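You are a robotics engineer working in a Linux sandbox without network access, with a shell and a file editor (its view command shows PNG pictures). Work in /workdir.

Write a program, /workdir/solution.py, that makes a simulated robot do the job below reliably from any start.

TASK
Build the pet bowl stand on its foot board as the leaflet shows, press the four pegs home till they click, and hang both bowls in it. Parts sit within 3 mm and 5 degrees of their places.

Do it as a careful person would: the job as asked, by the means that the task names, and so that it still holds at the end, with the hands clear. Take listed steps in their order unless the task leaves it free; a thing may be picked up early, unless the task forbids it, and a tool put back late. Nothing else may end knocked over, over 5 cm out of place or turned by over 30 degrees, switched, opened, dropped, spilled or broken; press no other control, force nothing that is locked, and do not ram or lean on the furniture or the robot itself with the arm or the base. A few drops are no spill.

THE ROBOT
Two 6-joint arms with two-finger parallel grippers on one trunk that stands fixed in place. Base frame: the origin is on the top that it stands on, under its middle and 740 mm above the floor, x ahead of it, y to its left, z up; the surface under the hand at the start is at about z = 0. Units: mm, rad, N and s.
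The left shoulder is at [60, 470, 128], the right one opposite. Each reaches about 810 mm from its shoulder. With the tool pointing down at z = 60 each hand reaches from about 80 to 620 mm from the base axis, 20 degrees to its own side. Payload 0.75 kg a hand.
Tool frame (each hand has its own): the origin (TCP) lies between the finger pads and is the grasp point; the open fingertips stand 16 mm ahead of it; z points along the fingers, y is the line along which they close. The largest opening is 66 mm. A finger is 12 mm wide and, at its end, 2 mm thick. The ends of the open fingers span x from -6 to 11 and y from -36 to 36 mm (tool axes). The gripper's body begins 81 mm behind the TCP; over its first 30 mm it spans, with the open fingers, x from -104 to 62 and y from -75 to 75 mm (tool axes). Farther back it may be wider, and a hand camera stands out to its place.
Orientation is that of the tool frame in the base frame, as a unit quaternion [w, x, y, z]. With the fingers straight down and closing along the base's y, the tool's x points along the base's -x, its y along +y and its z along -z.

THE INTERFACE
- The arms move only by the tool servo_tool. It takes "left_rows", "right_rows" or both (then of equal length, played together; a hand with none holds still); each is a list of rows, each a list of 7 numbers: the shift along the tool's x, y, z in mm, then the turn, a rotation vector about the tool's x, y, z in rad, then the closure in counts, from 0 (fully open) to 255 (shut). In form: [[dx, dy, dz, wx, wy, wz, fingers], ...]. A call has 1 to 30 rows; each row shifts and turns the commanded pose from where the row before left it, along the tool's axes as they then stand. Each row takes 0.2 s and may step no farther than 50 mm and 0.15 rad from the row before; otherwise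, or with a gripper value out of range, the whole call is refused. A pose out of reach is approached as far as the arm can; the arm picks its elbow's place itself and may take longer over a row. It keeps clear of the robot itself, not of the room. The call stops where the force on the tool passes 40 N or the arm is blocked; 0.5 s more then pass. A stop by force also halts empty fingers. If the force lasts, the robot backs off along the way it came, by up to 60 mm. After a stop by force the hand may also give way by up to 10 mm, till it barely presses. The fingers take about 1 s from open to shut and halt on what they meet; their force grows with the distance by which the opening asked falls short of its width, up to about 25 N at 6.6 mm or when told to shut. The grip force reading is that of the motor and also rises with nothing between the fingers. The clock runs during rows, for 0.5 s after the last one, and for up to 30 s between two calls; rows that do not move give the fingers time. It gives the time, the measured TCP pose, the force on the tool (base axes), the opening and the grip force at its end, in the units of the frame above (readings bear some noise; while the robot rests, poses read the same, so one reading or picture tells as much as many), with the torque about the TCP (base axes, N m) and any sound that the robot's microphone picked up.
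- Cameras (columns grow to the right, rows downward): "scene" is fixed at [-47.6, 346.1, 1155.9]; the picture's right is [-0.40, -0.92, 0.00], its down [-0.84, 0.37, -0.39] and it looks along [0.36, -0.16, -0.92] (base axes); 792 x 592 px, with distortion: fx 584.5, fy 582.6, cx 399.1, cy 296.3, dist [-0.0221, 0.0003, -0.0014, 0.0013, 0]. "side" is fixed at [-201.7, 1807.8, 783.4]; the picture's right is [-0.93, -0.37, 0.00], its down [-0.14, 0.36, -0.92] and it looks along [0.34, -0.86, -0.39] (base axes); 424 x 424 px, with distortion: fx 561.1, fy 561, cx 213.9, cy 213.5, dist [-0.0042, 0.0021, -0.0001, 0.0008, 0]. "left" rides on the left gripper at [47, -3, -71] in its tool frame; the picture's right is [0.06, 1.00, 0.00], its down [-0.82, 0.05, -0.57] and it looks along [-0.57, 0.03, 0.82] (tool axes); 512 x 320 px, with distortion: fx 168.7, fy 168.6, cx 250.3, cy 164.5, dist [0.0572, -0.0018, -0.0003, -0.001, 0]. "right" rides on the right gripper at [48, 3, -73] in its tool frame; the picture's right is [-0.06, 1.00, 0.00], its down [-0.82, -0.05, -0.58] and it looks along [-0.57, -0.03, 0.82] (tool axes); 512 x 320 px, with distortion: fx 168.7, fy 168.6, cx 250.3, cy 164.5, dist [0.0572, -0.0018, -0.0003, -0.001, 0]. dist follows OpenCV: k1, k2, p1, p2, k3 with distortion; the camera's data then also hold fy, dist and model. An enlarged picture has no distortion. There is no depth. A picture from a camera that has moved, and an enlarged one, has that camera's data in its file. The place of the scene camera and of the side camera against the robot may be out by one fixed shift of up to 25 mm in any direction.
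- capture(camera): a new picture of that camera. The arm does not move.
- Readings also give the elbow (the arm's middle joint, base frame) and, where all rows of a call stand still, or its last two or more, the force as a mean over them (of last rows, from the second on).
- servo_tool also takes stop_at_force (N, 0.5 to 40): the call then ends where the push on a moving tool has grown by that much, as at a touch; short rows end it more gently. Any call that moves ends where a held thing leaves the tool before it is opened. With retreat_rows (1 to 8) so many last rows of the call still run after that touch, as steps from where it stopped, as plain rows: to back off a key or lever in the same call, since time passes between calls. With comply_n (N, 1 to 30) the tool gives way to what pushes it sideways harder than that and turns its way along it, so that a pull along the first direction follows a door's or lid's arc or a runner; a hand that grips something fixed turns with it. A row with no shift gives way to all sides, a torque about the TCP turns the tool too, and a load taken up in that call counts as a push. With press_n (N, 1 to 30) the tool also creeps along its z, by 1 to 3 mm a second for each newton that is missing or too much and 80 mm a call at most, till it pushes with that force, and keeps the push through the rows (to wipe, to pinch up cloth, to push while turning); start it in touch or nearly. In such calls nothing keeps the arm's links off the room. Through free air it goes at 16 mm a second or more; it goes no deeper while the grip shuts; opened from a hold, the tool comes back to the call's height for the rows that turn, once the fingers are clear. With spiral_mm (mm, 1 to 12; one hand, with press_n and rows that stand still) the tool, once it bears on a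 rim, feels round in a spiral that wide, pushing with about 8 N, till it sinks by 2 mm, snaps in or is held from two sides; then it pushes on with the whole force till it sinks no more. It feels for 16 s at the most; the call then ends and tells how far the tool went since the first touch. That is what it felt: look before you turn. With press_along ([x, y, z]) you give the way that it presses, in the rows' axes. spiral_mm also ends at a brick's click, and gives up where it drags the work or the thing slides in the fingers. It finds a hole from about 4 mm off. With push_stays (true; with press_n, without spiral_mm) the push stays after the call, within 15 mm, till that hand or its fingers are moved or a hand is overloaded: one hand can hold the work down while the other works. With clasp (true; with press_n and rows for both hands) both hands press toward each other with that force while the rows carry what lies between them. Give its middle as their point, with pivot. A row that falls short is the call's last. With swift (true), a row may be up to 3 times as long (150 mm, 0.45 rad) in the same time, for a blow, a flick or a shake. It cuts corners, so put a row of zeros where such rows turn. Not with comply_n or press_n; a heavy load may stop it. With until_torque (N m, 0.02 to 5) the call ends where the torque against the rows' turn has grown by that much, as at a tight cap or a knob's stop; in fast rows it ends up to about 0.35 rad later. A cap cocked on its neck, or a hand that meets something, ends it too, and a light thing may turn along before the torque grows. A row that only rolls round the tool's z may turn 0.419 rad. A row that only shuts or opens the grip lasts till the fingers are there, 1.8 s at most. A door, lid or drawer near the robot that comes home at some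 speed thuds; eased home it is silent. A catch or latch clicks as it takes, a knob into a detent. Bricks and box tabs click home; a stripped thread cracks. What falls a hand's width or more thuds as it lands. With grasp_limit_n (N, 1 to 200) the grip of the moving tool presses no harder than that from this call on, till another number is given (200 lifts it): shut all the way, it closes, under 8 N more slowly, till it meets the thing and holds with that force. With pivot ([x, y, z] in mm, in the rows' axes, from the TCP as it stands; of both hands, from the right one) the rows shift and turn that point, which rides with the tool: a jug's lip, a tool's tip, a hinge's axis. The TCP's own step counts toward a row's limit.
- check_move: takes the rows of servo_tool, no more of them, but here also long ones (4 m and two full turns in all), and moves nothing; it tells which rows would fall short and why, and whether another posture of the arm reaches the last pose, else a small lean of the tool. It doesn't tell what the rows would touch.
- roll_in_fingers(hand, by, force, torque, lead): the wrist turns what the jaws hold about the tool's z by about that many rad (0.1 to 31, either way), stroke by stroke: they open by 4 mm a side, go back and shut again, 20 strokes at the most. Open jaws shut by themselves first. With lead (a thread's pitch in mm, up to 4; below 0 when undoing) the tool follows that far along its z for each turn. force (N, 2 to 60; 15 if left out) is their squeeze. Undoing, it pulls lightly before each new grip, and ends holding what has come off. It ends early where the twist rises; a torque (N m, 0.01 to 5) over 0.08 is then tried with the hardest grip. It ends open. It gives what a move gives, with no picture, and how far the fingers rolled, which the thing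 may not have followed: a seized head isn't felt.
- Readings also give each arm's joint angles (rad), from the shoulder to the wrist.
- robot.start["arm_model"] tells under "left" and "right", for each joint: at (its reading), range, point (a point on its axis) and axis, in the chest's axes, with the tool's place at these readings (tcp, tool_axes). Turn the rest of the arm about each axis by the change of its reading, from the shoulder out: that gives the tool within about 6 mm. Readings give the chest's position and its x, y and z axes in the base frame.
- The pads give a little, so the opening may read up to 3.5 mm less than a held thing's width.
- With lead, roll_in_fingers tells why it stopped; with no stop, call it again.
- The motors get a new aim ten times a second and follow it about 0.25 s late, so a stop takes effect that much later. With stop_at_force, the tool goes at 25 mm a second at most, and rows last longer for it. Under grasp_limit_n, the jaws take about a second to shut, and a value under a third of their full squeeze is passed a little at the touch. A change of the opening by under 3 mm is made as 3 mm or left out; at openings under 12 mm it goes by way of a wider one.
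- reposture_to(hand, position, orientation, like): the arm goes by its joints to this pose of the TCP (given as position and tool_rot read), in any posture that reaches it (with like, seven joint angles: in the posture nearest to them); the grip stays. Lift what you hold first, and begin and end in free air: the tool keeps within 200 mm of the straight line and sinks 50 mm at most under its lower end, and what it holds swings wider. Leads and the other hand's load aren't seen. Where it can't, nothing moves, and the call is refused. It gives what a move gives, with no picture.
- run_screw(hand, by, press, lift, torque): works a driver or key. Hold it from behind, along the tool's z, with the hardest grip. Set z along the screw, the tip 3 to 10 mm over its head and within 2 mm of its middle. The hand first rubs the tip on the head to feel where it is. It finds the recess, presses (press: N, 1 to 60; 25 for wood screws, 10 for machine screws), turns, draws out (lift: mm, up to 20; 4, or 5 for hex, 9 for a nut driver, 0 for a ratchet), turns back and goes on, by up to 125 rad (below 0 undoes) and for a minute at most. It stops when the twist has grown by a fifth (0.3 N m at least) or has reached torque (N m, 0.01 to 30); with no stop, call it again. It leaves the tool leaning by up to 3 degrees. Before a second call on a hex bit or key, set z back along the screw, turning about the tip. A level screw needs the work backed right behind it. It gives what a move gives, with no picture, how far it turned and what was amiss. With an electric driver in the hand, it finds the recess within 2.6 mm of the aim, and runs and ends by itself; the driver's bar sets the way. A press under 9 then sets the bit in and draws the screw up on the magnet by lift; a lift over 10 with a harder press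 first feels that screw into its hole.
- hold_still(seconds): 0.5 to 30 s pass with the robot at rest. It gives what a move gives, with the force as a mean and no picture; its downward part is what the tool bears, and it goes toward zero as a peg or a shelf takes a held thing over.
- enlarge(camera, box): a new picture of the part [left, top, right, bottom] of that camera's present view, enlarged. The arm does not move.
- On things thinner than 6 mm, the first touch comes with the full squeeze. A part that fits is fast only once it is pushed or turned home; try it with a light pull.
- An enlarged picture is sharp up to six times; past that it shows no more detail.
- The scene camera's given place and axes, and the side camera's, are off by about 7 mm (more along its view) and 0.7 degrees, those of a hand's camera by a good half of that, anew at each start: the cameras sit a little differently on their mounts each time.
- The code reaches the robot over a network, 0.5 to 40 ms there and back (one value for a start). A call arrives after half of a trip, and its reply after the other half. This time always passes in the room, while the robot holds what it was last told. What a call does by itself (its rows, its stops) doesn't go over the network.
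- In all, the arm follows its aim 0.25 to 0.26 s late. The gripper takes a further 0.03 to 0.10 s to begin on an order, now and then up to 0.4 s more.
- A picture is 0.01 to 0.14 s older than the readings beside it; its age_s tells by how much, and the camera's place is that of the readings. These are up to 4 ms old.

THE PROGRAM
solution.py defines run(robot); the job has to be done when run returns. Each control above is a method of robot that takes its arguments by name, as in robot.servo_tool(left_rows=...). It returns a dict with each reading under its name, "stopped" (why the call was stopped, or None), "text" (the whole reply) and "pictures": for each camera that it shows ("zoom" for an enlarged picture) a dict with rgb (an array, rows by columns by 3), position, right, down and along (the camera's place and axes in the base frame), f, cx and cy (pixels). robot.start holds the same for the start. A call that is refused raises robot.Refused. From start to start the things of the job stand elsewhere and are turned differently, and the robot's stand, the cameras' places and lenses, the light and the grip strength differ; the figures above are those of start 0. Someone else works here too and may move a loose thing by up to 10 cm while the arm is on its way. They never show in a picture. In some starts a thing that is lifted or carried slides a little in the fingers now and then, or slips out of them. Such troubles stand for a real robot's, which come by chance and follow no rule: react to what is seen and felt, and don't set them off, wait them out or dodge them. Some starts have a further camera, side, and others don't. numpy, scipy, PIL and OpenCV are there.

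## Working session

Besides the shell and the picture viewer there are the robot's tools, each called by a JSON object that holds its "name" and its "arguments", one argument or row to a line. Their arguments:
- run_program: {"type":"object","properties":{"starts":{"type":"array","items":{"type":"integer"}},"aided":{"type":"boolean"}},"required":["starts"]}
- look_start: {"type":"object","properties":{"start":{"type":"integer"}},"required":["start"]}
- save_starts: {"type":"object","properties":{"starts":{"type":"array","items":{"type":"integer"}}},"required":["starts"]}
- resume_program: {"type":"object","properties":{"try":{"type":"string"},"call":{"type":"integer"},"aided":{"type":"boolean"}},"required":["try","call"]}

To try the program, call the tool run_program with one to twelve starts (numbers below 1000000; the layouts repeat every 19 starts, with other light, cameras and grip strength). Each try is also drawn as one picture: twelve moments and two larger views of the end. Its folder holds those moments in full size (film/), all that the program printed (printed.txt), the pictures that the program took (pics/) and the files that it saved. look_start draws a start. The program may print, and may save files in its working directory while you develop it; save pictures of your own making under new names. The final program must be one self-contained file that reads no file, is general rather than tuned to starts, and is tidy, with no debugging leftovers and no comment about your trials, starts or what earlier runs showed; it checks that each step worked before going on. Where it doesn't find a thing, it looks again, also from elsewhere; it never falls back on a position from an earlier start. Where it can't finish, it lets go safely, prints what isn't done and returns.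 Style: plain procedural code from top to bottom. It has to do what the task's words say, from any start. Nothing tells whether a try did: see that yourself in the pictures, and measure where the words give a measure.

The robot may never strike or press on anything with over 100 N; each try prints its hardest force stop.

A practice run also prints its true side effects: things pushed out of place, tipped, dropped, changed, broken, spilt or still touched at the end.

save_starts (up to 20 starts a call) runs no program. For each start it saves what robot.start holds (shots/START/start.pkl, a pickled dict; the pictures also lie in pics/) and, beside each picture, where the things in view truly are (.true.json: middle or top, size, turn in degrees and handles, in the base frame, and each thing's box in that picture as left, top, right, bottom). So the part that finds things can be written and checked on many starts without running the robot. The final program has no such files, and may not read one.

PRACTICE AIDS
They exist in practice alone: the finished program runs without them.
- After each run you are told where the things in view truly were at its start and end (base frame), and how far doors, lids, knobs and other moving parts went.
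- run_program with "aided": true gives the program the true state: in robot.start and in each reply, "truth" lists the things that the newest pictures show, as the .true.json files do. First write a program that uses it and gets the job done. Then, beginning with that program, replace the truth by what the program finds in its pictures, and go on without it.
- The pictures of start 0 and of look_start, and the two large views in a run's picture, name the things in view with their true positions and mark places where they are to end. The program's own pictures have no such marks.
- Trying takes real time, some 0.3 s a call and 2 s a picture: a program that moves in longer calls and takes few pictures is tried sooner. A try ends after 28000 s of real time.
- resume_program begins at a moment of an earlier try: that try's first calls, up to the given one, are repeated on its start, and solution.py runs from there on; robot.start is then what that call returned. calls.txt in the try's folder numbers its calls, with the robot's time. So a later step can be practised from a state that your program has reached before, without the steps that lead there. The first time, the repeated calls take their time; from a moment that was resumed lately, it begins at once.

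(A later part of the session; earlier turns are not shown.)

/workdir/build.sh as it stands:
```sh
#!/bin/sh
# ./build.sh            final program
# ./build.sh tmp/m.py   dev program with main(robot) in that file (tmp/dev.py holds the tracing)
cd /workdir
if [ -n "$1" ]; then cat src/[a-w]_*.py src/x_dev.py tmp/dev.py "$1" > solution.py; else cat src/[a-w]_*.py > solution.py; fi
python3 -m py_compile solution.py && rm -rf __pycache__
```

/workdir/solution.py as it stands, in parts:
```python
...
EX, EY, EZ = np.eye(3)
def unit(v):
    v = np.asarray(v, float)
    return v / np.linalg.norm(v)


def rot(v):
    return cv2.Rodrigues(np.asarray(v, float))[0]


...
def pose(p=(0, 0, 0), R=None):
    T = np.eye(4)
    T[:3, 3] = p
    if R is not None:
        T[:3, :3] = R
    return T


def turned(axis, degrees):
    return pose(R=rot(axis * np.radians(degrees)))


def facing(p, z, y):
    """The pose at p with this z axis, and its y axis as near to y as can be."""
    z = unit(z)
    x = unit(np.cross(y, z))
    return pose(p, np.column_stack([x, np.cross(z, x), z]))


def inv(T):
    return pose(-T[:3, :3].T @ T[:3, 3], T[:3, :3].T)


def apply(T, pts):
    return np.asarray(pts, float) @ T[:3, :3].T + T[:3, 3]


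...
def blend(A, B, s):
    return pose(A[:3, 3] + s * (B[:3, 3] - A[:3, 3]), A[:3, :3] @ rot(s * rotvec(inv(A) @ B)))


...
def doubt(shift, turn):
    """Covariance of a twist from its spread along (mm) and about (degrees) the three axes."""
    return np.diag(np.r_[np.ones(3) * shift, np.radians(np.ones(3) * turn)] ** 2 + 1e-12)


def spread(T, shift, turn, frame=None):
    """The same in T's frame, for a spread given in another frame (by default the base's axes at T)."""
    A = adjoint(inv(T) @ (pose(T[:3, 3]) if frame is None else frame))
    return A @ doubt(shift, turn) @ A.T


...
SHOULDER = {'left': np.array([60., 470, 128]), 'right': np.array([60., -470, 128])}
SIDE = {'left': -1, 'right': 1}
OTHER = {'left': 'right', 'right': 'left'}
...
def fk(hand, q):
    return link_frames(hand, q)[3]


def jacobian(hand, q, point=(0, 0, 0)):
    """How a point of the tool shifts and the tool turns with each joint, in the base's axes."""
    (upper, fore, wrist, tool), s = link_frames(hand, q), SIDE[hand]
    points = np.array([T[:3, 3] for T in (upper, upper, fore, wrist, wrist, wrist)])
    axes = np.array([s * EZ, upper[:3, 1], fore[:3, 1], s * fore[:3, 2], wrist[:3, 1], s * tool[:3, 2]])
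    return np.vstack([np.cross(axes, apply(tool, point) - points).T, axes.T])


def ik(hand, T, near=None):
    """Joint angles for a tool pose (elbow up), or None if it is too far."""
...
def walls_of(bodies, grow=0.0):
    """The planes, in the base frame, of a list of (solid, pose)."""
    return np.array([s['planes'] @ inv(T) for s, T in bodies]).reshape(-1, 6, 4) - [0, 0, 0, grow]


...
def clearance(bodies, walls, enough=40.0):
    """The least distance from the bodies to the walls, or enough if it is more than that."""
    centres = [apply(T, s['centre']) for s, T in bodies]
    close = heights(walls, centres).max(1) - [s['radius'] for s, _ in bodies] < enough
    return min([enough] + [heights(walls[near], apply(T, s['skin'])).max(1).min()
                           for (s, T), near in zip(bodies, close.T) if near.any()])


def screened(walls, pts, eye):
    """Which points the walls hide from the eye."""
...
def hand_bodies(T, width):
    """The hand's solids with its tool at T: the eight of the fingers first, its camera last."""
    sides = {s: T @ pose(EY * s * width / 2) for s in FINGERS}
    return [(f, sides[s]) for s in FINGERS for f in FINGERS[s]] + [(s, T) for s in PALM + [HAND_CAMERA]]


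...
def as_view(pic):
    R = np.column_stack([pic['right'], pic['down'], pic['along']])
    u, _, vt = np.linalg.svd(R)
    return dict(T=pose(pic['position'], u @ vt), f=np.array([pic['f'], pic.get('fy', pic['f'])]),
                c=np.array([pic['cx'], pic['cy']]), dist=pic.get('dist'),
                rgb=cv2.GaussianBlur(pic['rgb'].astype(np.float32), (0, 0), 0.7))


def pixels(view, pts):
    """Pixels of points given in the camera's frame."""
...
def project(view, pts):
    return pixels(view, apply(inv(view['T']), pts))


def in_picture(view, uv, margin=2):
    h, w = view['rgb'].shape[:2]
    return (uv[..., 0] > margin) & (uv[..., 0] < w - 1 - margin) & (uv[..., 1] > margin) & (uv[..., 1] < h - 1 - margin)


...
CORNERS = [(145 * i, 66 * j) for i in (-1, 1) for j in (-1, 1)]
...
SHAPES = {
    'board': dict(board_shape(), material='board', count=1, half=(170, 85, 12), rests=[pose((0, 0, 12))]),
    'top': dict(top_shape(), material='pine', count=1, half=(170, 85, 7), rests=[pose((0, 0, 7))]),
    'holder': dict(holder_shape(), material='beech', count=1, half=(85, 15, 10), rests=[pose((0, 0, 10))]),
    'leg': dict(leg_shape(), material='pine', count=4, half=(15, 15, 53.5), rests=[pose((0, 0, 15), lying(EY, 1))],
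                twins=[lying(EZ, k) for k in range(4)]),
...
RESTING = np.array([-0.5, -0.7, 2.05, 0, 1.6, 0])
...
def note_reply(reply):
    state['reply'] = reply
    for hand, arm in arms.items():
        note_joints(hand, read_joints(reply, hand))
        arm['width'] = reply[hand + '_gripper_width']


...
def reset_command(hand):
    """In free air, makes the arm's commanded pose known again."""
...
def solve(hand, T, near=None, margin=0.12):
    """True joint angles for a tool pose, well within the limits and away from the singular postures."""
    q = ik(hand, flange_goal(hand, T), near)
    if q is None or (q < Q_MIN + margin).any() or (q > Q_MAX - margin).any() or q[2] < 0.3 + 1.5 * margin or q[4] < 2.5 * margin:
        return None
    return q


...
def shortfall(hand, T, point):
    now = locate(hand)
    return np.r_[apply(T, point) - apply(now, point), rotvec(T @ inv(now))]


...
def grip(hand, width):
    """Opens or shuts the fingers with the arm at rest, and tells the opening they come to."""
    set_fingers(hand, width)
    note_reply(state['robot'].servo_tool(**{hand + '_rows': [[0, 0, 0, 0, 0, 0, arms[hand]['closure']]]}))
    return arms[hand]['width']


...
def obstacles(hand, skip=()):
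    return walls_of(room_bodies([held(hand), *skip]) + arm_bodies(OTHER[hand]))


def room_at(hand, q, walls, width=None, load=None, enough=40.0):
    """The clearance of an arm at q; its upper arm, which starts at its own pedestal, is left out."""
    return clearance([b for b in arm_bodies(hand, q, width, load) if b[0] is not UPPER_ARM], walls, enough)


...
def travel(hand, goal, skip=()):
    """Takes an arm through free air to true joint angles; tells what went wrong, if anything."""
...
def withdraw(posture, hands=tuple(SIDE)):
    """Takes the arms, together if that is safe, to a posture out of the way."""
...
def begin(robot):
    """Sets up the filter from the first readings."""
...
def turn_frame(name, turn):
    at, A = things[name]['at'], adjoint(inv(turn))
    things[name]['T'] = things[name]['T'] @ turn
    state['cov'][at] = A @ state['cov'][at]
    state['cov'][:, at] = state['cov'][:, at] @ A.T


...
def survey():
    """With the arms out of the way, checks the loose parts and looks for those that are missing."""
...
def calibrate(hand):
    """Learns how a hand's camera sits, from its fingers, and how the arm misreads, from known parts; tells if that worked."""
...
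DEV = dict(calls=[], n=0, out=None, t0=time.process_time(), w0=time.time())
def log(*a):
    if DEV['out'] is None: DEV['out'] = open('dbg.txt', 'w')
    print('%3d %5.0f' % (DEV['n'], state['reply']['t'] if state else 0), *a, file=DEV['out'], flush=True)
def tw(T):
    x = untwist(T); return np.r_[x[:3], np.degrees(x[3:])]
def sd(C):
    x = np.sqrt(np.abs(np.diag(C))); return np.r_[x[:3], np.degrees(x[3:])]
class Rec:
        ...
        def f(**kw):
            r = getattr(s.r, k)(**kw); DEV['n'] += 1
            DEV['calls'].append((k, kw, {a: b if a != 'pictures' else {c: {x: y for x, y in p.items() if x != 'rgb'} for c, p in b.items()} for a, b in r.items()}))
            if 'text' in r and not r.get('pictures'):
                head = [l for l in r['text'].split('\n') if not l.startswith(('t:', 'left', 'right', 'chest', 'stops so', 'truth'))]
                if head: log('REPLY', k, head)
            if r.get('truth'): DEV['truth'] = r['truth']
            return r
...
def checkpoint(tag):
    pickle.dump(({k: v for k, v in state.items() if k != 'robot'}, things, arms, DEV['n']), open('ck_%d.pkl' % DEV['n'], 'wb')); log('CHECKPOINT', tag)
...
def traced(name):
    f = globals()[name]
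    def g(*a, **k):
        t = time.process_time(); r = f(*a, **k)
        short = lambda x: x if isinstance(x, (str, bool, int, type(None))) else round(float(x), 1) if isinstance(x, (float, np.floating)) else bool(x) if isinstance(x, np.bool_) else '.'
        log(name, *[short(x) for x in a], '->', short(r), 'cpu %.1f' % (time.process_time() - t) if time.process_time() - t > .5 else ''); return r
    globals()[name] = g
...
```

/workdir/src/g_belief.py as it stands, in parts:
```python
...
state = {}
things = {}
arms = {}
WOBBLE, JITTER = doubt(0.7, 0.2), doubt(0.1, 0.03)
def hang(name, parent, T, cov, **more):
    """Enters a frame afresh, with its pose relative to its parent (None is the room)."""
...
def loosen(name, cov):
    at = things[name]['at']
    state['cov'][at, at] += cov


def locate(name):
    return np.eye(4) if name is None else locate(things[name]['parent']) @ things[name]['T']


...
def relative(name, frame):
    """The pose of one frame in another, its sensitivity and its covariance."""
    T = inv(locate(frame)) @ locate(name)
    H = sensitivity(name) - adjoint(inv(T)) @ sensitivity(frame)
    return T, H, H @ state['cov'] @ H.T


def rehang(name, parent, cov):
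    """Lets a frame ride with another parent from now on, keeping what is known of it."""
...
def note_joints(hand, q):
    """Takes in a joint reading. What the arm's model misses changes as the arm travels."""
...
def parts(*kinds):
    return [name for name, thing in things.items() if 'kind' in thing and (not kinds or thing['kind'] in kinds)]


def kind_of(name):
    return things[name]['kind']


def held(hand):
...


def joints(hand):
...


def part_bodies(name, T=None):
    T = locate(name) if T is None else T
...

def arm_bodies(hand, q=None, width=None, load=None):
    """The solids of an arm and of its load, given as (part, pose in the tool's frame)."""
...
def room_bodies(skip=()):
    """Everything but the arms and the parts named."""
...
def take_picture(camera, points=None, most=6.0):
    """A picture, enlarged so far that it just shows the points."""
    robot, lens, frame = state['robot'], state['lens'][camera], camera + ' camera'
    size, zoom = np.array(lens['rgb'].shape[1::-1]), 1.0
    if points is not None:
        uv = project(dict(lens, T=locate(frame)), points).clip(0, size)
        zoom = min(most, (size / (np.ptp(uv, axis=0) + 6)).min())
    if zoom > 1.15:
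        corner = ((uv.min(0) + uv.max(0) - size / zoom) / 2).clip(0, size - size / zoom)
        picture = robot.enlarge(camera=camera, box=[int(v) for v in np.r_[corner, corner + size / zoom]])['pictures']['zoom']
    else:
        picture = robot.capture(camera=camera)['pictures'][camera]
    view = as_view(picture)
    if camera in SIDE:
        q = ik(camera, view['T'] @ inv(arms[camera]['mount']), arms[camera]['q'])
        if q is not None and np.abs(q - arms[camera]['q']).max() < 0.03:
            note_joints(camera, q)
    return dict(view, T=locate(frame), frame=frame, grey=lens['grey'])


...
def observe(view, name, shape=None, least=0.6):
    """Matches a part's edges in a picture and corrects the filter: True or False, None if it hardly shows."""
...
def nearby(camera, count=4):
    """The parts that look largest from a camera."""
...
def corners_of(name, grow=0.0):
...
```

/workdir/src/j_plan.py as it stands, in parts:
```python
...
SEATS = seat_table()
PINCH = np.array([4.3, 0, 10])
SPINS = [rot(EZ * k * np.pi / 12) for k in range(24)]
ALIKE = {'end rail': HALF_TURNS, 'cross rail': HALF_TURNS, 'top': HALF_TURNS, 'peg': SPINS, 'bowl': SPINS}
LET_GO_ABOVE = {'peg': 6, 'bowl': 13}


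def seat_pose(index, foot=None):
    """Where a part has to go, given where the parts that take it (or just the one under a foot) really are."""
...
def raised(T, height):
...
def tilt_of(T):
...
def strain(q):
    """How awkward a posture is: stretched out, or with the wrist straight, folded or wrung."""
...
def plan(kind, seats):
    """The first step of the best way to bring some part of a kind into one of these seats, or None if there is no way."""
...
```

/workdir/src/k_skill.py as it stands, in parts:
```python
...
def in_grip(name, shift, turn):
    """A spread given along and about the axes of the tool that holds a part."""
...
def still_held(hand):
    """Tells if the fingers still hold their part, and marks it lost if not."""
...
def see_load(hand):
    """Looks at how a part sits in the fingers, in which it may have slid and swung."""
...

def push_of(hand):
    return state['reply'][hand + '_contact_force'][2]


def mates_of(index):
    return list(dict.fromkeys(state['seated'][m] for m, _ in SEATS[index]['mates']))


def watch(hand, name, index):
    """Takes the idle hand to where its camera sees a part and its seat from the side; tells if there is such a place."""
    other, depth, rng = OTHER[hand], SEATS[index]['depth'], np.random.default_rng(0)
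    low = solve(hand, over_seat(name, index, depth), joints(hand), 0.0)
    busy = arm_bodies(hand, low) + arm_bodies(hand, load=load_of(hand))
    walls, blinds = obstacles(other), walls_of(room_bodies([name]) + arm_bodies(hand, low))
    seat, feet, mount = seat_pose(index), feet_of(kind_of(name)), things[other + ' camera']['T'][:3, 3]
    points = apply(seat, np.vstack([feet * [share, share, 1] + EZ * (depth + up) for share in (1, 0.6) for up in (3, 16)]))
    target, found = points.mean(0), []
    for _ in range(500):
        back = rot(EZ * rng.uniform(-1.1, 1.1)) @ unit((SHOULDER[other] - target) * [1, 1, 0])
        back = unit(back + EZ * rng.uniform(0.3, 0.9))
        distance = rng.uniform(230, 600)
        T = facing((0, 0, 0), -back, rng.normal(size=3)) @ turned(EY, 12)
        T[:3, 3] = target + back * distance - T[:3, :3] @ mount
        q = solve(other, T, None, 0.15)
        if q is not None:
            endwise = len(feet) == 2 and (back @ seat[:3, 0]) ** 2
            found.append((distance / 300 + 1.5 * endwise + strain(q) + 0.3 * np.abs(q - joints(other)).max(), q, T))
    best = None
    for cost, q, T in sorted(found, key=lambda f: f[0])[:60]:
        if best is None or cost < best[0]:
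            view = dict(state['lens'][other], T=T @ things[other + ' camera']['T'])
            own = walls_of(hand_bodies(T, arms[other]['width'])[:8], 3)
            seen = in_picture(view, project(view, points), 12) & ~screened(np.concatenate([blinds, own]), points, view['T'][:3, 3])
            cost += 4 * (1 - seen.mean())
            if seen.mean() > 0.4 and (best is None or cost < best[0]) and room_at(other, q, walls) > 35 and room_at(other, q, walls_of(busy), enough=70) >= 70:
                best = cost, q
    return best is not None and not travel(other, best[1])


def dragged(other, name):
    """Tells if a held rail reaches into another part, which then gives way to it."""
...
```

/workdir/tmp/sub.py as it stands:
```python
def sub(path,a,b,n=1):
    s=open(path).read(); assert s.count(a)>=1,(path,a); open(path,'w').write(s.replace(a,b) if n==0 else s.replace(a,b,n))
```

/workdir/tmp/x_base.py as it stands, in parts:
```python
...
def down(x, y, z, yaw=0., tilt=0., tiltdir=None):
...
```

View /workdir/tmp/o.png

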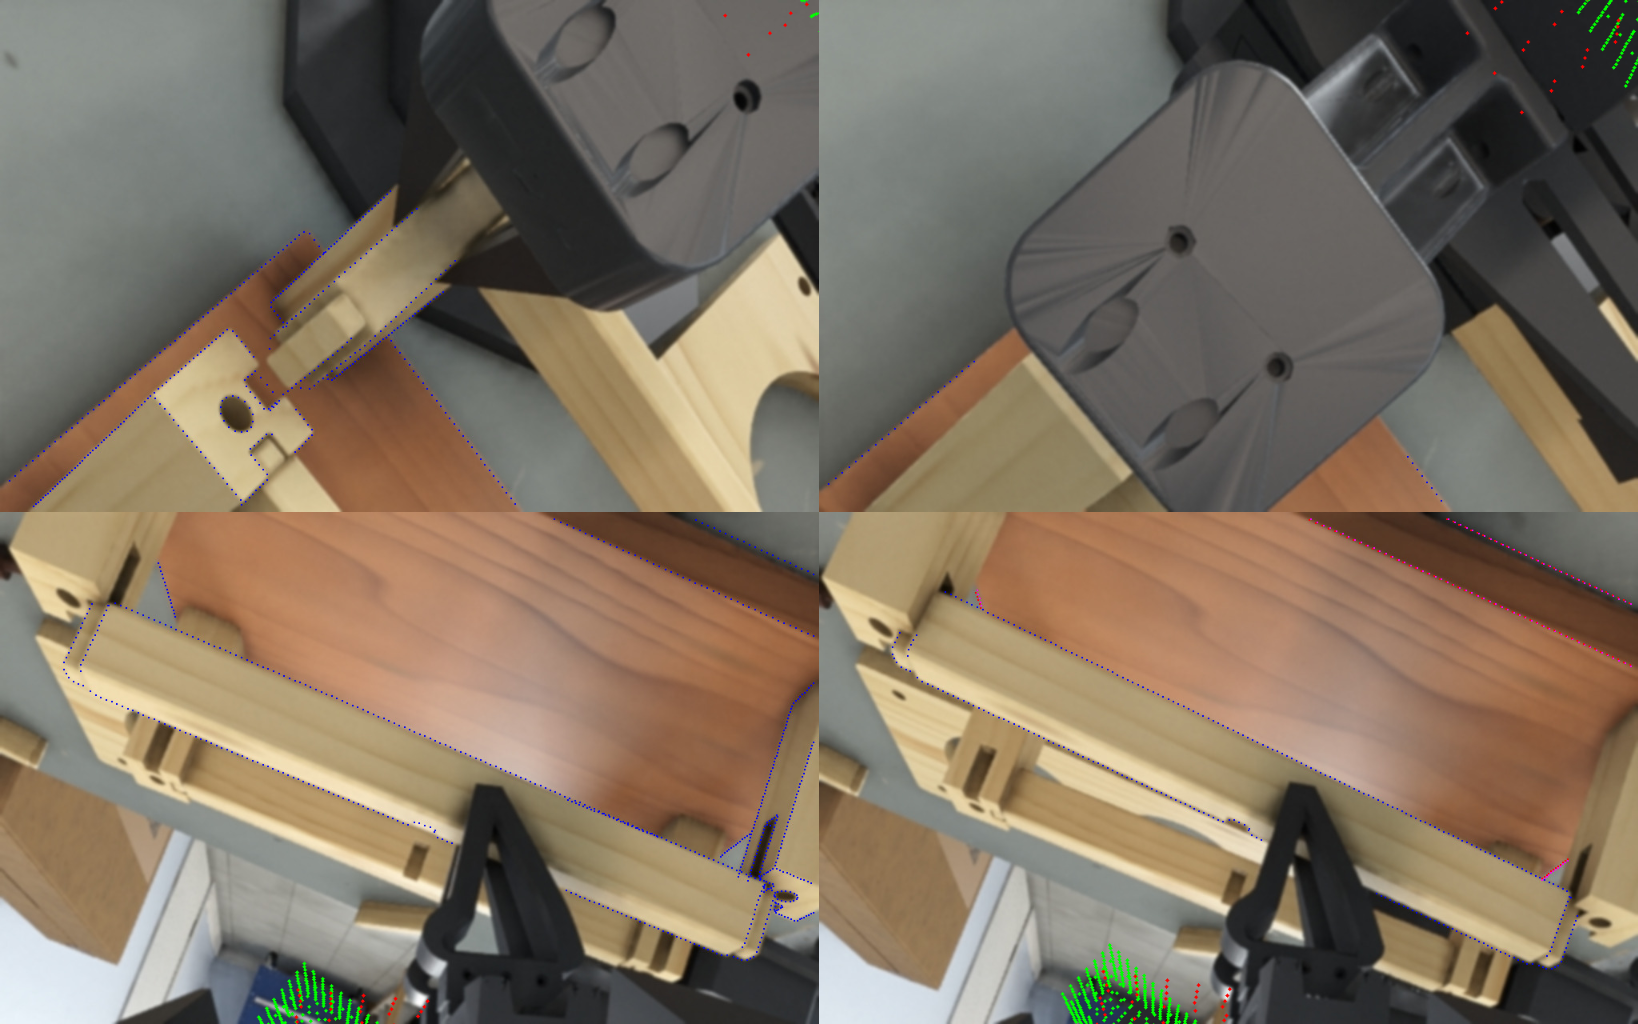

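```bash
cd /workdir && cat > tmp/e.py <<'E'
import sys; sys.path.insert(0,'tmp')
from sub import sub
sub('src/g_belief.py','''    view = as_view(picture)
    if camera in SIDE:
        q = ik(camera, view['T'] @ inv(arms[camera]['mount']), arms[camera]['q'])
        if q is not None and np.abs(q - arms[camera]['q']).max() < 0.03:
            note_joints(camera, q)
    return dict(view, T=locate(frame), frame=frame, grey=lens['grey'])''','''    return dict(as_view(picture), T=locate(frame), frame=frame, grey=lens['grey'])''')
s=open('src/k_skill.py').read()
head=s[:s.index('def push_of(hand):')]
open('src/k_skill.py','w').write(head+'''def push_of(hand):
    return state['reply'][hand + '_contact_force'][2]


def feet_of(kind):
    """The points of a part that have to find their way down."""
    x, _, z = SHAPES[kind]['half']
    level = [(3 - x, 0), (x - 3, 0)] if 'rail' in kind else CORNERS if kind == 'top' else [(0, 0)]
    return np.c_[level, np.full(len(level), -z)]


def misfit(name, index):
    """How far each foot of a part is from where it belongs."""
    feet = feet_of(kind_of(name))
    return apply(locate(name), feet) - apply(seat_pose(index), feet)


def proud(name, index):
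    return misfit(name, index)[:, 2]


def over_seat(name, index, height, aside=(0, 0), foot=None, rise=0.0):
    """The tool pose that holds a part so high above its seat; or one foot of a rail, with the other end higher by rise."""
    lean = np.eye(4) if foot is None else pose(foot, rot(EY * rise / (2 * foot[0]))) @ pose(-foot)
    return seat_pose(index, foot) @ pose((*aside, height)) @ lean @ inv(things[name]['T'])


def watch(hand, name, index, busy):
    """Takes an empty hand to where its camera sees a seat from the side, past the solids of the busy arm; tells if it could."""
    rng, seat, feet, lens = np.random.default_rng(0), seat_pose(index), feet_of(kind_of(name)), state['lens'][hand]
    walls, blinds = walls_of(room_bodies()), walls_of(room_bodies([name]) + busy)
    points = apply(seat, np.vstack([feet * [share, share, 1] + EZ * (SEATS[index]['depth'] + up) for share in (1, 0.6) for up in (3, 16)]))
    target, mount, found, best = points.mean(0), things[hand + ' camera']['T'], [], None
    for turn, slope, distance, u, v in rng.uniform((-1.9, 0.3, 200, -1.0, -0.6), (1.9, 0.9, 600, 1.0, 0.2), (1500, 5)):
        back = unit(rot(EZ * turn) @ unit((SHOULDER[hand] - target) * [1, 1, 0]) + EZ * slope)
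        eye = facing(target + back * distance, -back, rng.normal(size=3)) @ inv(facing((0, 0, 0), (u, v, 1), EY))
        q = solve(hand, eye @ inv(mount), None, 0.15)
        if q is not None:
            endwise = len(feet) == 2 and (back @ seat[:3, 0]) ** 2
            found.append((distance / 300 + 2 * endwise + 0.3 * u * u + strain(q) + 0.3 * np.abs(q - joints(hand)).max(), q, eye))
    for cost, q, eye in sorted(found, key=lambda f: f[0])[:80]:
        if best is None or cost < best[0]:
            own = walls_of(hand_bodies(eye @ inv(mount), arms[hand]['width'])[:8], 3)
            seen = in_picture(lens, project(dict(lens, T=eye), points), 20) & ~screened(np.concatenate([blinds, own]), points, eye[:3, 3])
            cost += 4 * (1 - seen.mean())
            if seen.mean() > 0.4 and (best is None or cost < best[0]) and room_at(hand, q, walls) > 35 and room_at(hand, q, walls_of(busy), enough=70) >= 70:
                best = cost, q
    return best is not None and not travel(hand, best[1])


def dragged(other, name):
    """Tells if a held rail reaches into another part, which then gives way to it."""
    return things[name]['parent'] in SIDE and 'rail' in kind_of(name) and clearance(part_bodies(name), walls_of(part_bodies(other))) < -1


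def see_fit(name, index, cameras):
    """Looks at a part and its seat together, with each camera that faces them; tells if the part was seen."""
    mouth = [apply(locate('board'), p) + EZ * (SEATS[index]['depth'] - SHAPES[kind_of(name)]['half'][2]) for _, p in SEATS[index]['mates']]
    points = np.vstack([corners_of(name, 5)] + [np.array(mouth) + 25 * way * e for way in (1, -1) for e in (EX, EY)])
    mates, seen = [state['seated'][m] for m, _ in SEATS[index]['mates']], False
    for camera, most in cameras:
        lens, ahead = state['lens'][camera], apply(inv(locate(camera + ' camera')), points)
        if camera in SIDE and (in_picture(lens, pixels(lens, ahead)) & (np.linalg.norm(ahead, axis=1) < 750)).mean() < 0.2:
            continue
        view = take_picture(camera, points, most)
        for other in dict.fromkeys(['board'] + mates + [name] + nearby(camera, 3) * (most == 1)):
            if other in ('board', name) or not dragged(other, name):
                seen |= bool(observe(view, other, least=0.65)) and other == name
    return seen


def reseat(index):
    """Forgets all about a built-in part but that it is in its seat, with the play that it has there."""
    seat, name = SEATS[index], state['seated'][index]
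    if seat['kind'] == 'leg':
        hang(name, 'board', seat['T'].copy(), spread(seat['T'], (0.35, 0.35, 0.15), (0.7, 0.7, 0.8), seat['T'] @ pose(-45 * EZ)))
    elif seat['kind'] == 'top':
        loosen(name, doubt((0.8, 0.8, 0.1), (0.05, 0.05, 0.3)))
    else:
        turn = np.degrees(1 / np.array(SHAPES[seat['kind']]['half']))
        hang(name, 'board', seat['T'].copy(), doubt((1.2, 1.2, 0.2), (0.2 * turn[1], 0.2 * turn[0], min(turn[0], 1.0))))


def shaken(hand, index, shift):
    """Allows for what a touch may have moved."""
    loosen(hand, WOBBLE)
    loosen('board', spread(locate('board'), (shift, shift, 0), (0, 0, shift / 3)))
    for mate in {m for m, _ in SEATS[index]['mates']} - {0}:
        reseat(mate)


def feel_in(hand, width, force):
    """Presses straight down and feels round for the opening, then takes the push off."""
    row = [0, 0, 0, 0, 0, 0, arms[hand]['closure']]
    note_reply(state['robot'].servo_tool(**{hand + '_rows': [row] * 2}, press_n=force, spiral_mm=width,
                                         press_along=(-locate(hand)[2, :3]).tolist()))
    reset_command(hand)


def line_up(hand, name, index, goal, foot):
    """Holds a foot of a part just above where goal() puts it, so that a dip brings it there; tells if it could."""
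    length = SHAPES[kind_of(name)]['half'][0]
    within = (0.6, 1.3, min(1.5, np.degrees(1.5 / length)), min(1.5, np.degrees(1.0 / length)))
    for cameras in ([(OTHER[hand], 6), (hand, 1), ('scene', 6)], [(OTHER[hand], 6), (hand, 4)]):
        see_fit(name, index, cameras)
        q, point = solve(hand, goal(), joints(hand), 0.0), apply(things[name]['T'], foot)
        if q is None:
            return False
        q[1] -= 3.5 / max(120, -jacobian(hand, q, point)[2, 1])
        settle(hand, things[hand + ' base']['T'] @ fk(hand, q) @ things[hand]['T'], point, within)
    return True


def held_up(hand, name, index):
    """After a move down, tells which feet have been held up, so that they swung in the fingers."""
    before = proud(name, index)
    loosen(name, in_grip(name, (0.7, 0.1, 0.7), (0.1, 4, 0.3)))
    see_fit(name, index, [(OTHER[hand], 6), (hand, 1)])
    swing = proud(name, index) - before
    return swing - swing.mean() > 1.5


def feet_out(hand, name, index):
    """After a move down, tells which feet have not gone in, and if one is stuck."""
    stuck = held_up(hand, name, index)
    return proud(name, index) > SEATS[index]['depth'] - np.where(stuck, 6, 2.6), stuck.any()


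def lower(hand, name, index, height):
    """Lets a part down in its seat, step by step, till it is at a height or sinks no more; tells which feet are out."""
    stalls, out = 0, np.zeros(len(proud(name, index)), bool)
    while stalls < 3 and not out.any() and proud(name, index).mean() > height + 1.0:
        before = proud(name, index).mean()
        if slide(hand, over_seat(name, index, max(height - 1 - stalls, before - 9)), 0.1, free=False):
            break
        pushes = push_of(hand) > 12
        out, stuck = feet_out(hand, name, index)
        stalls += (proud(name, index).mean() > before - 1) + 2 * pushes + 3 * stuck
    return out


def insert(hand, name, index):
    """From above its seat, lines a leg or a peg up and lowers it in; tells what went wrong, if anything."""
    kind, depth, height = kind_of(name), SEATS[index]['depth'], LET_GO_ABOVE.get(kind_of(name), 0)
    rng, foot = np.random.default_rng(len(state['mishaps'])), feet_of(kind)[0]
    for attempt in range(6):
        aside = rng.normal(0, 0.5, 2) * (attempt > 0)
        trouble = slide(hand, over_seat(name, index, depth + 6, aside), 0.15, free=not attempt)
        if not still_held(hand):
            return 'slipped out'
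        if trouble or not line_up(hand, name, index, lambda: over_seat(name, index, depth, aside), foot):
            return trouble or 'out of reach'
        point = apply(things[name]['T'], foot)
        for _ in range(2):
            if proud(name, index)[0] > depth - 2.8:
                dip(hand, point, proud(name, index)[0] - depth + 4.5)
        if feet_out(hand, name, index)[0].any():
            feel_in(hand, 5, 6)
            if not still_held(hand):
                return 'slipped out'
            shaken(hand, index, 2)
            see_load(hand)
            see_fit(name, index, [(OTHER[hand], 6), (hand, 1), ('scene', 6)])
        if proud(name, index)[0] < depth - 2.6:
            lower(hand, name, index, height)
            if proud(name, index)[0] < height + 5:
                return None
        shaken(hand, index, 0.5)
    return 'does not go in'


def insert_rail(hand, name, index):
    """Puts a rail into its two slots aslant, one end after the other, each with its shoulder held clear."""
    depth, feet = SEATS[index]['depth'], feet_of(kind_of(name))
    farther = np.argmax(np.linalg.norm(apply(seat_pose(index), feet) - SHOULDER[hand], axis=1))
    out, misses = np.ones(2, bool), [0, 0]
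    for _ in range(12):
        end = farther if out.all() else out.argmax()
        aside = -np.sign(feet[end, 0]) * 1.1, (0, 1.3, -1.3, 2.6, -2.6, 0.7, -0.7)[misses[end] % 7]
        goal = lambda height=depth: over_seat(name, index, height, aside, feet[end], 9 if out.all() else -10)
        trouble = slide(hand, goal(depth + 4), 0.15, free=False)
        if not still_held(hand):
            return 'slipped out'
        if trouble or tilt_of(goal()) > 55 or not line_up(hand, name, index, goal, feet[end]):
            return trouble or 'out of reach'
        for _ in range(2):
            if proud(name, index)[end] > depth - 3.5 and push_of(hand) < 10:
                dip(hand, apply(things[name]['T'], feet[end]), proud(name, index)[end] - depth + 5)
        out = feet_out(hand, name, index)[0]
        misses[end] += out[end]
        if not out.any():
            out = lower(hand, name, index, 2)
            if not out.any():
                return None
        if out[end]:
            shaken(hand, index, 0.3)
    return 'does not go in'


def lay_on(hand, name, index):
    """Lines the top or a bowl up just above where it is to rest, and lets it down."""
    height, feet = LET_GO_ABOVE.get(kind_of(name), 0), feet_of(kind_of(name))
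    for attempt in range(3):
        trouble = slide(hand, over_seat(name, index, height + 6), 0.15, free=not attempt)
        if not still_held(hand):
            return 'slipped out'
        if trouble or not line_up(hand, name, index, lambda: over_seat(name, index, height + 0.5), feet.mean(0)):
            return trouble or 'out of reach'
        if proud(name, index).min() > height + 1:
            dip(hand, apply(things[name]['T'], feet.mean(0)), proud(name, index).min() - height - 0.3)
        if np.linalg.norm(misfit(name, index)[:, :2], axis=1).max() < 0.5 * LEEWAY[kind_of(name)]:
            break
    return None


def pressing_pose(hand, target):
    """The best posture, with its cost, in which a hand's shut fingertips stand on a point; they lean only as far as the reach needs."""
    out, walls, found = unit((target - SHOULDER[hand]) * [1, 1, 0]), walls_of(room_bodies()), []
    for lean, roll in itertools.product((0, 8, 16, 24, 31, 38), range(0, 360, 45)):
        T = facing(target, out * np.tan(np.radians(lean)) - EZ, np.cross(EZ, out)) @ turned(EZ, roll)
        tip = FINGERTIP - EX * np.clip(30 * T[2, 0], -3.5, 3.5)
        low, high = (solve(hand, raised(T @ pose(-tip), up)) for up in (0, 40))
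        if low is not None and high is not None:
            found.append(((lean / 25) ** 2 + strain(high) + 0.1 * np.abs(high - joints(hand)).max(), hand, T @ pose(-tip), tip))
    clear = (f for f in sorted(found, key=lambda f: f[0]) if room_at(hand, solve(hand, raised(f[2], 8)), walls, 0) > 4)
    return next(clear, (np.inf, None, None, None))


def clicked():
    return 'click' in state['reply']['text'].lower()


def press(hand, name, index):
    """Presses straight down on the highest foot of a part with shut fingertips, harder each time, till it is home.

    Tells which hand did it and if there was a click."""
    kind, end = kind_of(name), proud(name, index).argmax()
    x, _, z = feet_of(kind)[end]
    point = np.array([np.sign(x) * (abs(x) - 20), 0, -z]) + (10, -10, 0) * np.array(kind == 'leg')
    aimed = apply(locate(name), point)
    _, presser, T, tip = min((pressing_pose(h, aimed) for h in SIDE), key=lambda option: option[0] + 0.4 * (option[1] != hand))
    if presser is None:
        return hand, False
    if presser != hand or room_at(presser, solve(presser, T), obstacles(presser, [name])[-len(arm_bodies(hand)):], 0) < 40:
        withdraw(RESTING, [OTHER[presser]])
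    goal, click = lambda height: pose(apply(locate(name), point) - aimed + EZ * height) @ T, False
    if travel(presser, solve(presser, raised(T, 40))):
        return hand, False
    see_fit(name, index, [(presser, 1)])
    grip(presser, 0)
    if not slide(presser, goal(6), 0.15):
        see_fit(name, index, [(presser, 1)])
        settle(presser, goal(3), tip, (1.0, 1.5, 3, 10))
        dip(presser, tip, 4)
        for force in PUSHES[kind]:
            stopped = bear_down(presser, goal(-proud(name, index)[end]), tip, force)
            click = clicked()
            if stopped or click:
                break
    slide(presser, raised(locate(presser), 45), 0.2, free=False)
    grip(presser, 66)
    return presser, click


def inspect(hand, name, index):
    """With the hand off it, finds how a part has come to rest in its seat; tells if it showed there."""
    fall = 1 + max(0, proud(name, index).max()) / 2
    shaken(hand, index, 0.7)
    things[name]['T'] = inv(locate('board')) @ blend(locate(name), seat_pose(index), 0.7 * (fall > 2))
    x, y, _ = SHAPES[kind_of(name)]['half']
    loosen(name, doubt((1.5, 1.5, fall), np.minimum(np.degrees([fall / y, fall / x, 1.5 / x]), (2, 7, 2))))
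    seen = see_fit(name, index, [(OTHER[hand], 6), (hand, 1), ('scene', 6)])
    _, _, cov = relative(name, 'board')
    if (not seen or np.sqrt(cov[2, 2] + cov[4, 4] * x * x) > 0.9) and watch(hand, name, index, arm_bodies(OTHER[hand])):
        seen |= see_fit(name, index, [(hand, 1), (hand, 6)])
    return seen


def make_sure(hand, name, index):
    """Checks a part that has been let go in its seat, and presses it home if it stands proud; tells what is wrong, if anything."""
    kind, click = kind_of(name), False
    for attempt in range(4):
        if not inspect(hand, name, index) and not click:
            things[name]['lost'] = True
            return 'not in its seat'
        off, high = np.linalg.norm(misfit(name, index)[:, :2], axis=1).max(), proud(name, index).max()
        if off > LEEWAY[kind] + 0.2 * high or high > max(SEATS[index]['depth'] - 3, 4):
            return 'beside its seat'
        if click or kind not in PUSHES or (high < 1.5 and (kind != 'peg' or attempt)):
            return None
        hand, click = press(hand, name, index)
    return 'does not go home'


def place(step):
    hand, index, name = step['hand'], step['seat'], held(step['hand'])
    kind, depth = kind_of(name), SEATS[index]['depth']
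    turn_frame(name, step['turn'])
    withdraw(RESTING, [OTHER[hand]])
    trouble = travel(hand, solve(hand, over_seat(name, index, depth + 30), None, 0.03))
    if not still_held(hand):
        return 'slipped out'
    if trouble:
        return trouble
    see_load(hand)
    low = solve(hand, over_seat(name, index, depth / 2), joints(hand), 0.0)
    watch(OTHER[hand], name, index, arm_bodies(hand, low) + arm_bodies(hand))
    see_fit(name, index, [(hand, 1), ('scene', 6), (OTHER[hand], 1)])
    trouble = (insert_rail if 'rail' in kind else insert if kind in ('leg', 'peg') else lay_on)(hand, name, index)
    if trouble:
        if held(hand):
            slide(hand, raised(locate(hand), depth + 25 - proud(name, index).min()), 0.15, free=False)
            shaken(hand, index, 1)
        return trouble
    let_go(hand, step['opening'], 'board')
    trouble = make_sure(hand, name, index)
    if trouble:
        rehang(name, None, 0)
    else:
        state['seated'][index] = name
    return trouble
''')
sub('src/j_plan.py',"LET_GO_ABOVE = {'peg': 6, 'bowl': 13}","""LET_GO_ABOVE = {'peg': 6, 'bowl': 13}
LEEWAY = {'leg': 2.5, 'long rail': 4, 'end rail': 4, 'cross rail': 4, 'top': 1.8, 'peg': 3, 'bowl': 4}
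PUSHES = {'leg': (8, 16), 'long rail': (5, 10), 'end rail': (5, 10), 'cross rail': (5, 10), 'peg': (10, 17, 24, 31)}""")
sub('src/j_plan.py',"PINCH = np.array([4.3, 0, 10])","PINCH, FINGERTIP = np.array([4.3, 0, 10]), np.array([4.3, 0, 16.3])")
E
python3 tmp/e.py
cat > tmp/dev.py <<'E'
for n in ('survey','calibrate','travel','settle_twin','close_in','take','slide','watch','insert','insert_rail','lay_on','pick','pass_on','put_down','place','grip','make_sure'): traced(n)
def where(hand=None):
    n=DEV.get('name'); i=DEV.get('seat')
    return '' if n is None or i is None else (tw(inv(seat_pose(i))@locate(n)),proud(n,i))+(('F',state['reply'][hand+'_contact_force']) if hand else ())
_settle,_dip,_bear,_feel,_slide,_lu,_lg,_fo,_ins,_press=settle,dip,bear_down,feel_in,slide,line_up,let_go,feet_out,inspect,press
def settle(hand,T,point,within,*a):
    n=DEV['n']; m0=shortfall(hand,T,point); r=_settle(hand,T,point,within,*a); m=shortfall(hand,T,point)
    log('  settle',r,DEV['n']-n,np.r_[m0[:3],np.degrees(m0[3:])],'->',np.r_[m[:3],np.degrees(m[3:])]); return r
def dip(hand,point,d):
    r=_dip(hand,point,d); log('  dip %.1f'%d,r,*where(hand)); return r
def bear_down(hand,T,point,f,*a):
    r=_bear(hand,T,point,f,*a); log('  bear',f,r,'short',shortfall(hand,T,point)[:3],'tilt %.0f'%tilt_of(T),'F',state['reply'][hand+'_contact_force']); return r
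def feel_in(hand,*a):
    t=state['reply']['t']; r=_feel(hand,*a); log('  feel',*a,r,'%.1f s'%(state['reply']['t']-t),*where(hand)); return r
def slide(hand,*a,**k):
    r=_slide(hand,*a,**k)
    if k.get('free') is False and held(hand): log('  lower',r,*where(hand))
    return r
def line_up(hand,*a):
    r=_lu(hand,*a); log('  lined',a[-1][0].round(),'tilt %.0f'%tilt_of(locate(hand)),*where(hand)); return r
def let_go(hand,*a):
    log('  letgo',*where(hand)); return _lg(hand,*a)
def feet_out(hand,*a):
    r=_fo(hand,*a); log('  lower out',r[0].astype(int),int(r[1]),*where()); return r
def inspect(hand,name,index):
    r=_ins(hand,name,index); log('  inspect',r,*where(),'sd',sd(relative(name,'board')[2])); return r
def press(hand,name,index):
    r=_press(hand,name,index); log('  pressed',r); return r
def do(kind,count=9):
    for _ in range(count):
        seats=[i for i,s in enumerate(SEATS) if s['kind']==kind and i not in state['seated']]
        if not seats: return True
        step=plan(kind,seats)
        if step is None: log('NO PLAN'); print('no plan',kind); return
        log('STEP',{k:v for k,v in step.items() if k in ('do','hand','name','seat','chain','opening')},'%.1f'%step['cost']); DEV['seat']=step.get('seat'); DEV['name']=held(step['hand'])
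        r={'pick':pick,'pass':pass_on,'put down':put_down,'place':place}[step['do']](step)
        if step['do']=='place' and not r: log('SEATED')
        if r: print(kind,step['do'],r); state['mishaps'][step['blame']]=state['mishaps'].get(step['blame'],0)+.5
        if any(things[n]['lost'] for n in parts()): survey()
        checkpoint(step['do'])
        if sum(state['mishaps'].values())>2: return
    return all(i in state['seated'] for i,s in enumerate(SEATS) if s['kind']==kind)
E
cat > tmp/lg.sh <<'E'
#!/bin/bash
# tmp/lg.sh run [from to]
awk -v a=${2:-0} -v b=${3:-99999} '$1>=a && $1<=b' runs/$1/dbg.txt | grep -E "STEP|REPLY|dip|bear|feel|turned|lined|lower|letgo|inspect|press|-> [a-z]|NO PLAN|LOST|Error|${4:-XXX}" | sed -e "s/np.float64//; s/'//g; s/  */ /g" | cut -c1-150
E
cat > tmp/m.py <<'E'
def main(robot):
    begin(robot); survey(); calibrate('left'); calibrate('right'); checkpoint('cal')
    do('leg',16) and do('long rail',8) and do('end rail',9) and do('cross rail',6) and do('top',6)
E
git -C /workdir status >/dev/null 2>&1; grep -n "mount" src/*.py; head -30 runs/017_start0/solution.py >/dev/null; tail -5 runs/017_start0/solution.py; ./build.sh tmp/m.py
```

```text
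src/i_map.py:20:        T, mount = fk(hand, q), inv(fk(hand, q)) @ lenses[hand]['T']
src/i_map.py:21:        arms[hand] = dict(q=q, offsets=np.zeros(6), mount=mount, width=robot.start[hand + '_gripper_width'], closure=0, aim=T, adrift=True,
src/i_map.py:26:        hang(hand + ' camera', hand, mount, doubt((3.2, 3.2, 5.5), 0.5))
src/i_map.py:137:    mount = things[hand + ' camera']['T'][:3, 3]
src/i_map.py:141:        T[:3, 3] = target - T[:3, :3] @ (mount + unit([-0.15, 0, 1]) * distance * rng.uniform(0.9, 1.4))
src/k_skill.py:222:    target, mount, found, best = points.mean(0), things[hand + ' camera']['T'], [], None
src/k_skill.py:226:        q = solve(hand, eye @ inv(mount), None, 0.15)
src/k_skill.py:232:            own = walls_of(hand_bodies(eye @ inv(mount), arms[hand]['width'])[:8], 3)
src/x_dev.py:54:    for h in SIDE: log('  arm', h, np.degrees(arms[h]['offsets']), 'base', tw(inv(pose(SHOULDER[h])) @ things[h + ' base']['T'] @ pose(SHOULDER[h])), 'mount', tw(inv(arms[h]['mount']) @ things[h + ' camera']['T']), 'lag', (arms[h]['lag'] * 1e3).round().astype(int).tolist())
    t=state['reply']['t']; r=_feel(hand,*a); log('  feel',*a,r,'%.1f s'%(state['reply']['t']-t),*where(hand)); return r
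def main(robot):
    begin(robot); survey()
    for h in SIDE: calibrate(h)
    checkpoint('cal'); do('leg',16)
```

```bash
cd /workdir && python3 - <<'E'
import sys; sys.path.insert(0,'tmp')
from sub import sub
sub('src/k_skill.py',"""    if presser != hand or room_at(presser, solve(presser, T), obstacles(presser, [name])[-len(arm_bodies(hand)):], 0) < 40:""","""    if room_at(presser, solve(presser, T), walls_of(arm_bodies(OTHER[presser])), 0, enough=70) < 70:""")
E
cat > tmp/m.py <<'E'
def main(robot):
    begin(robot); survey(); calibrate('left'); calibrate('right'); checkpoint('cal')
    do('leg',16) and do('long rail',8) and do('end rail',9) and do('cross rail',6) and do('top',6) and do('peg',14) and do('bowl',8)
E
./build.sh tmp/m.py
```

```text
(no output)
```

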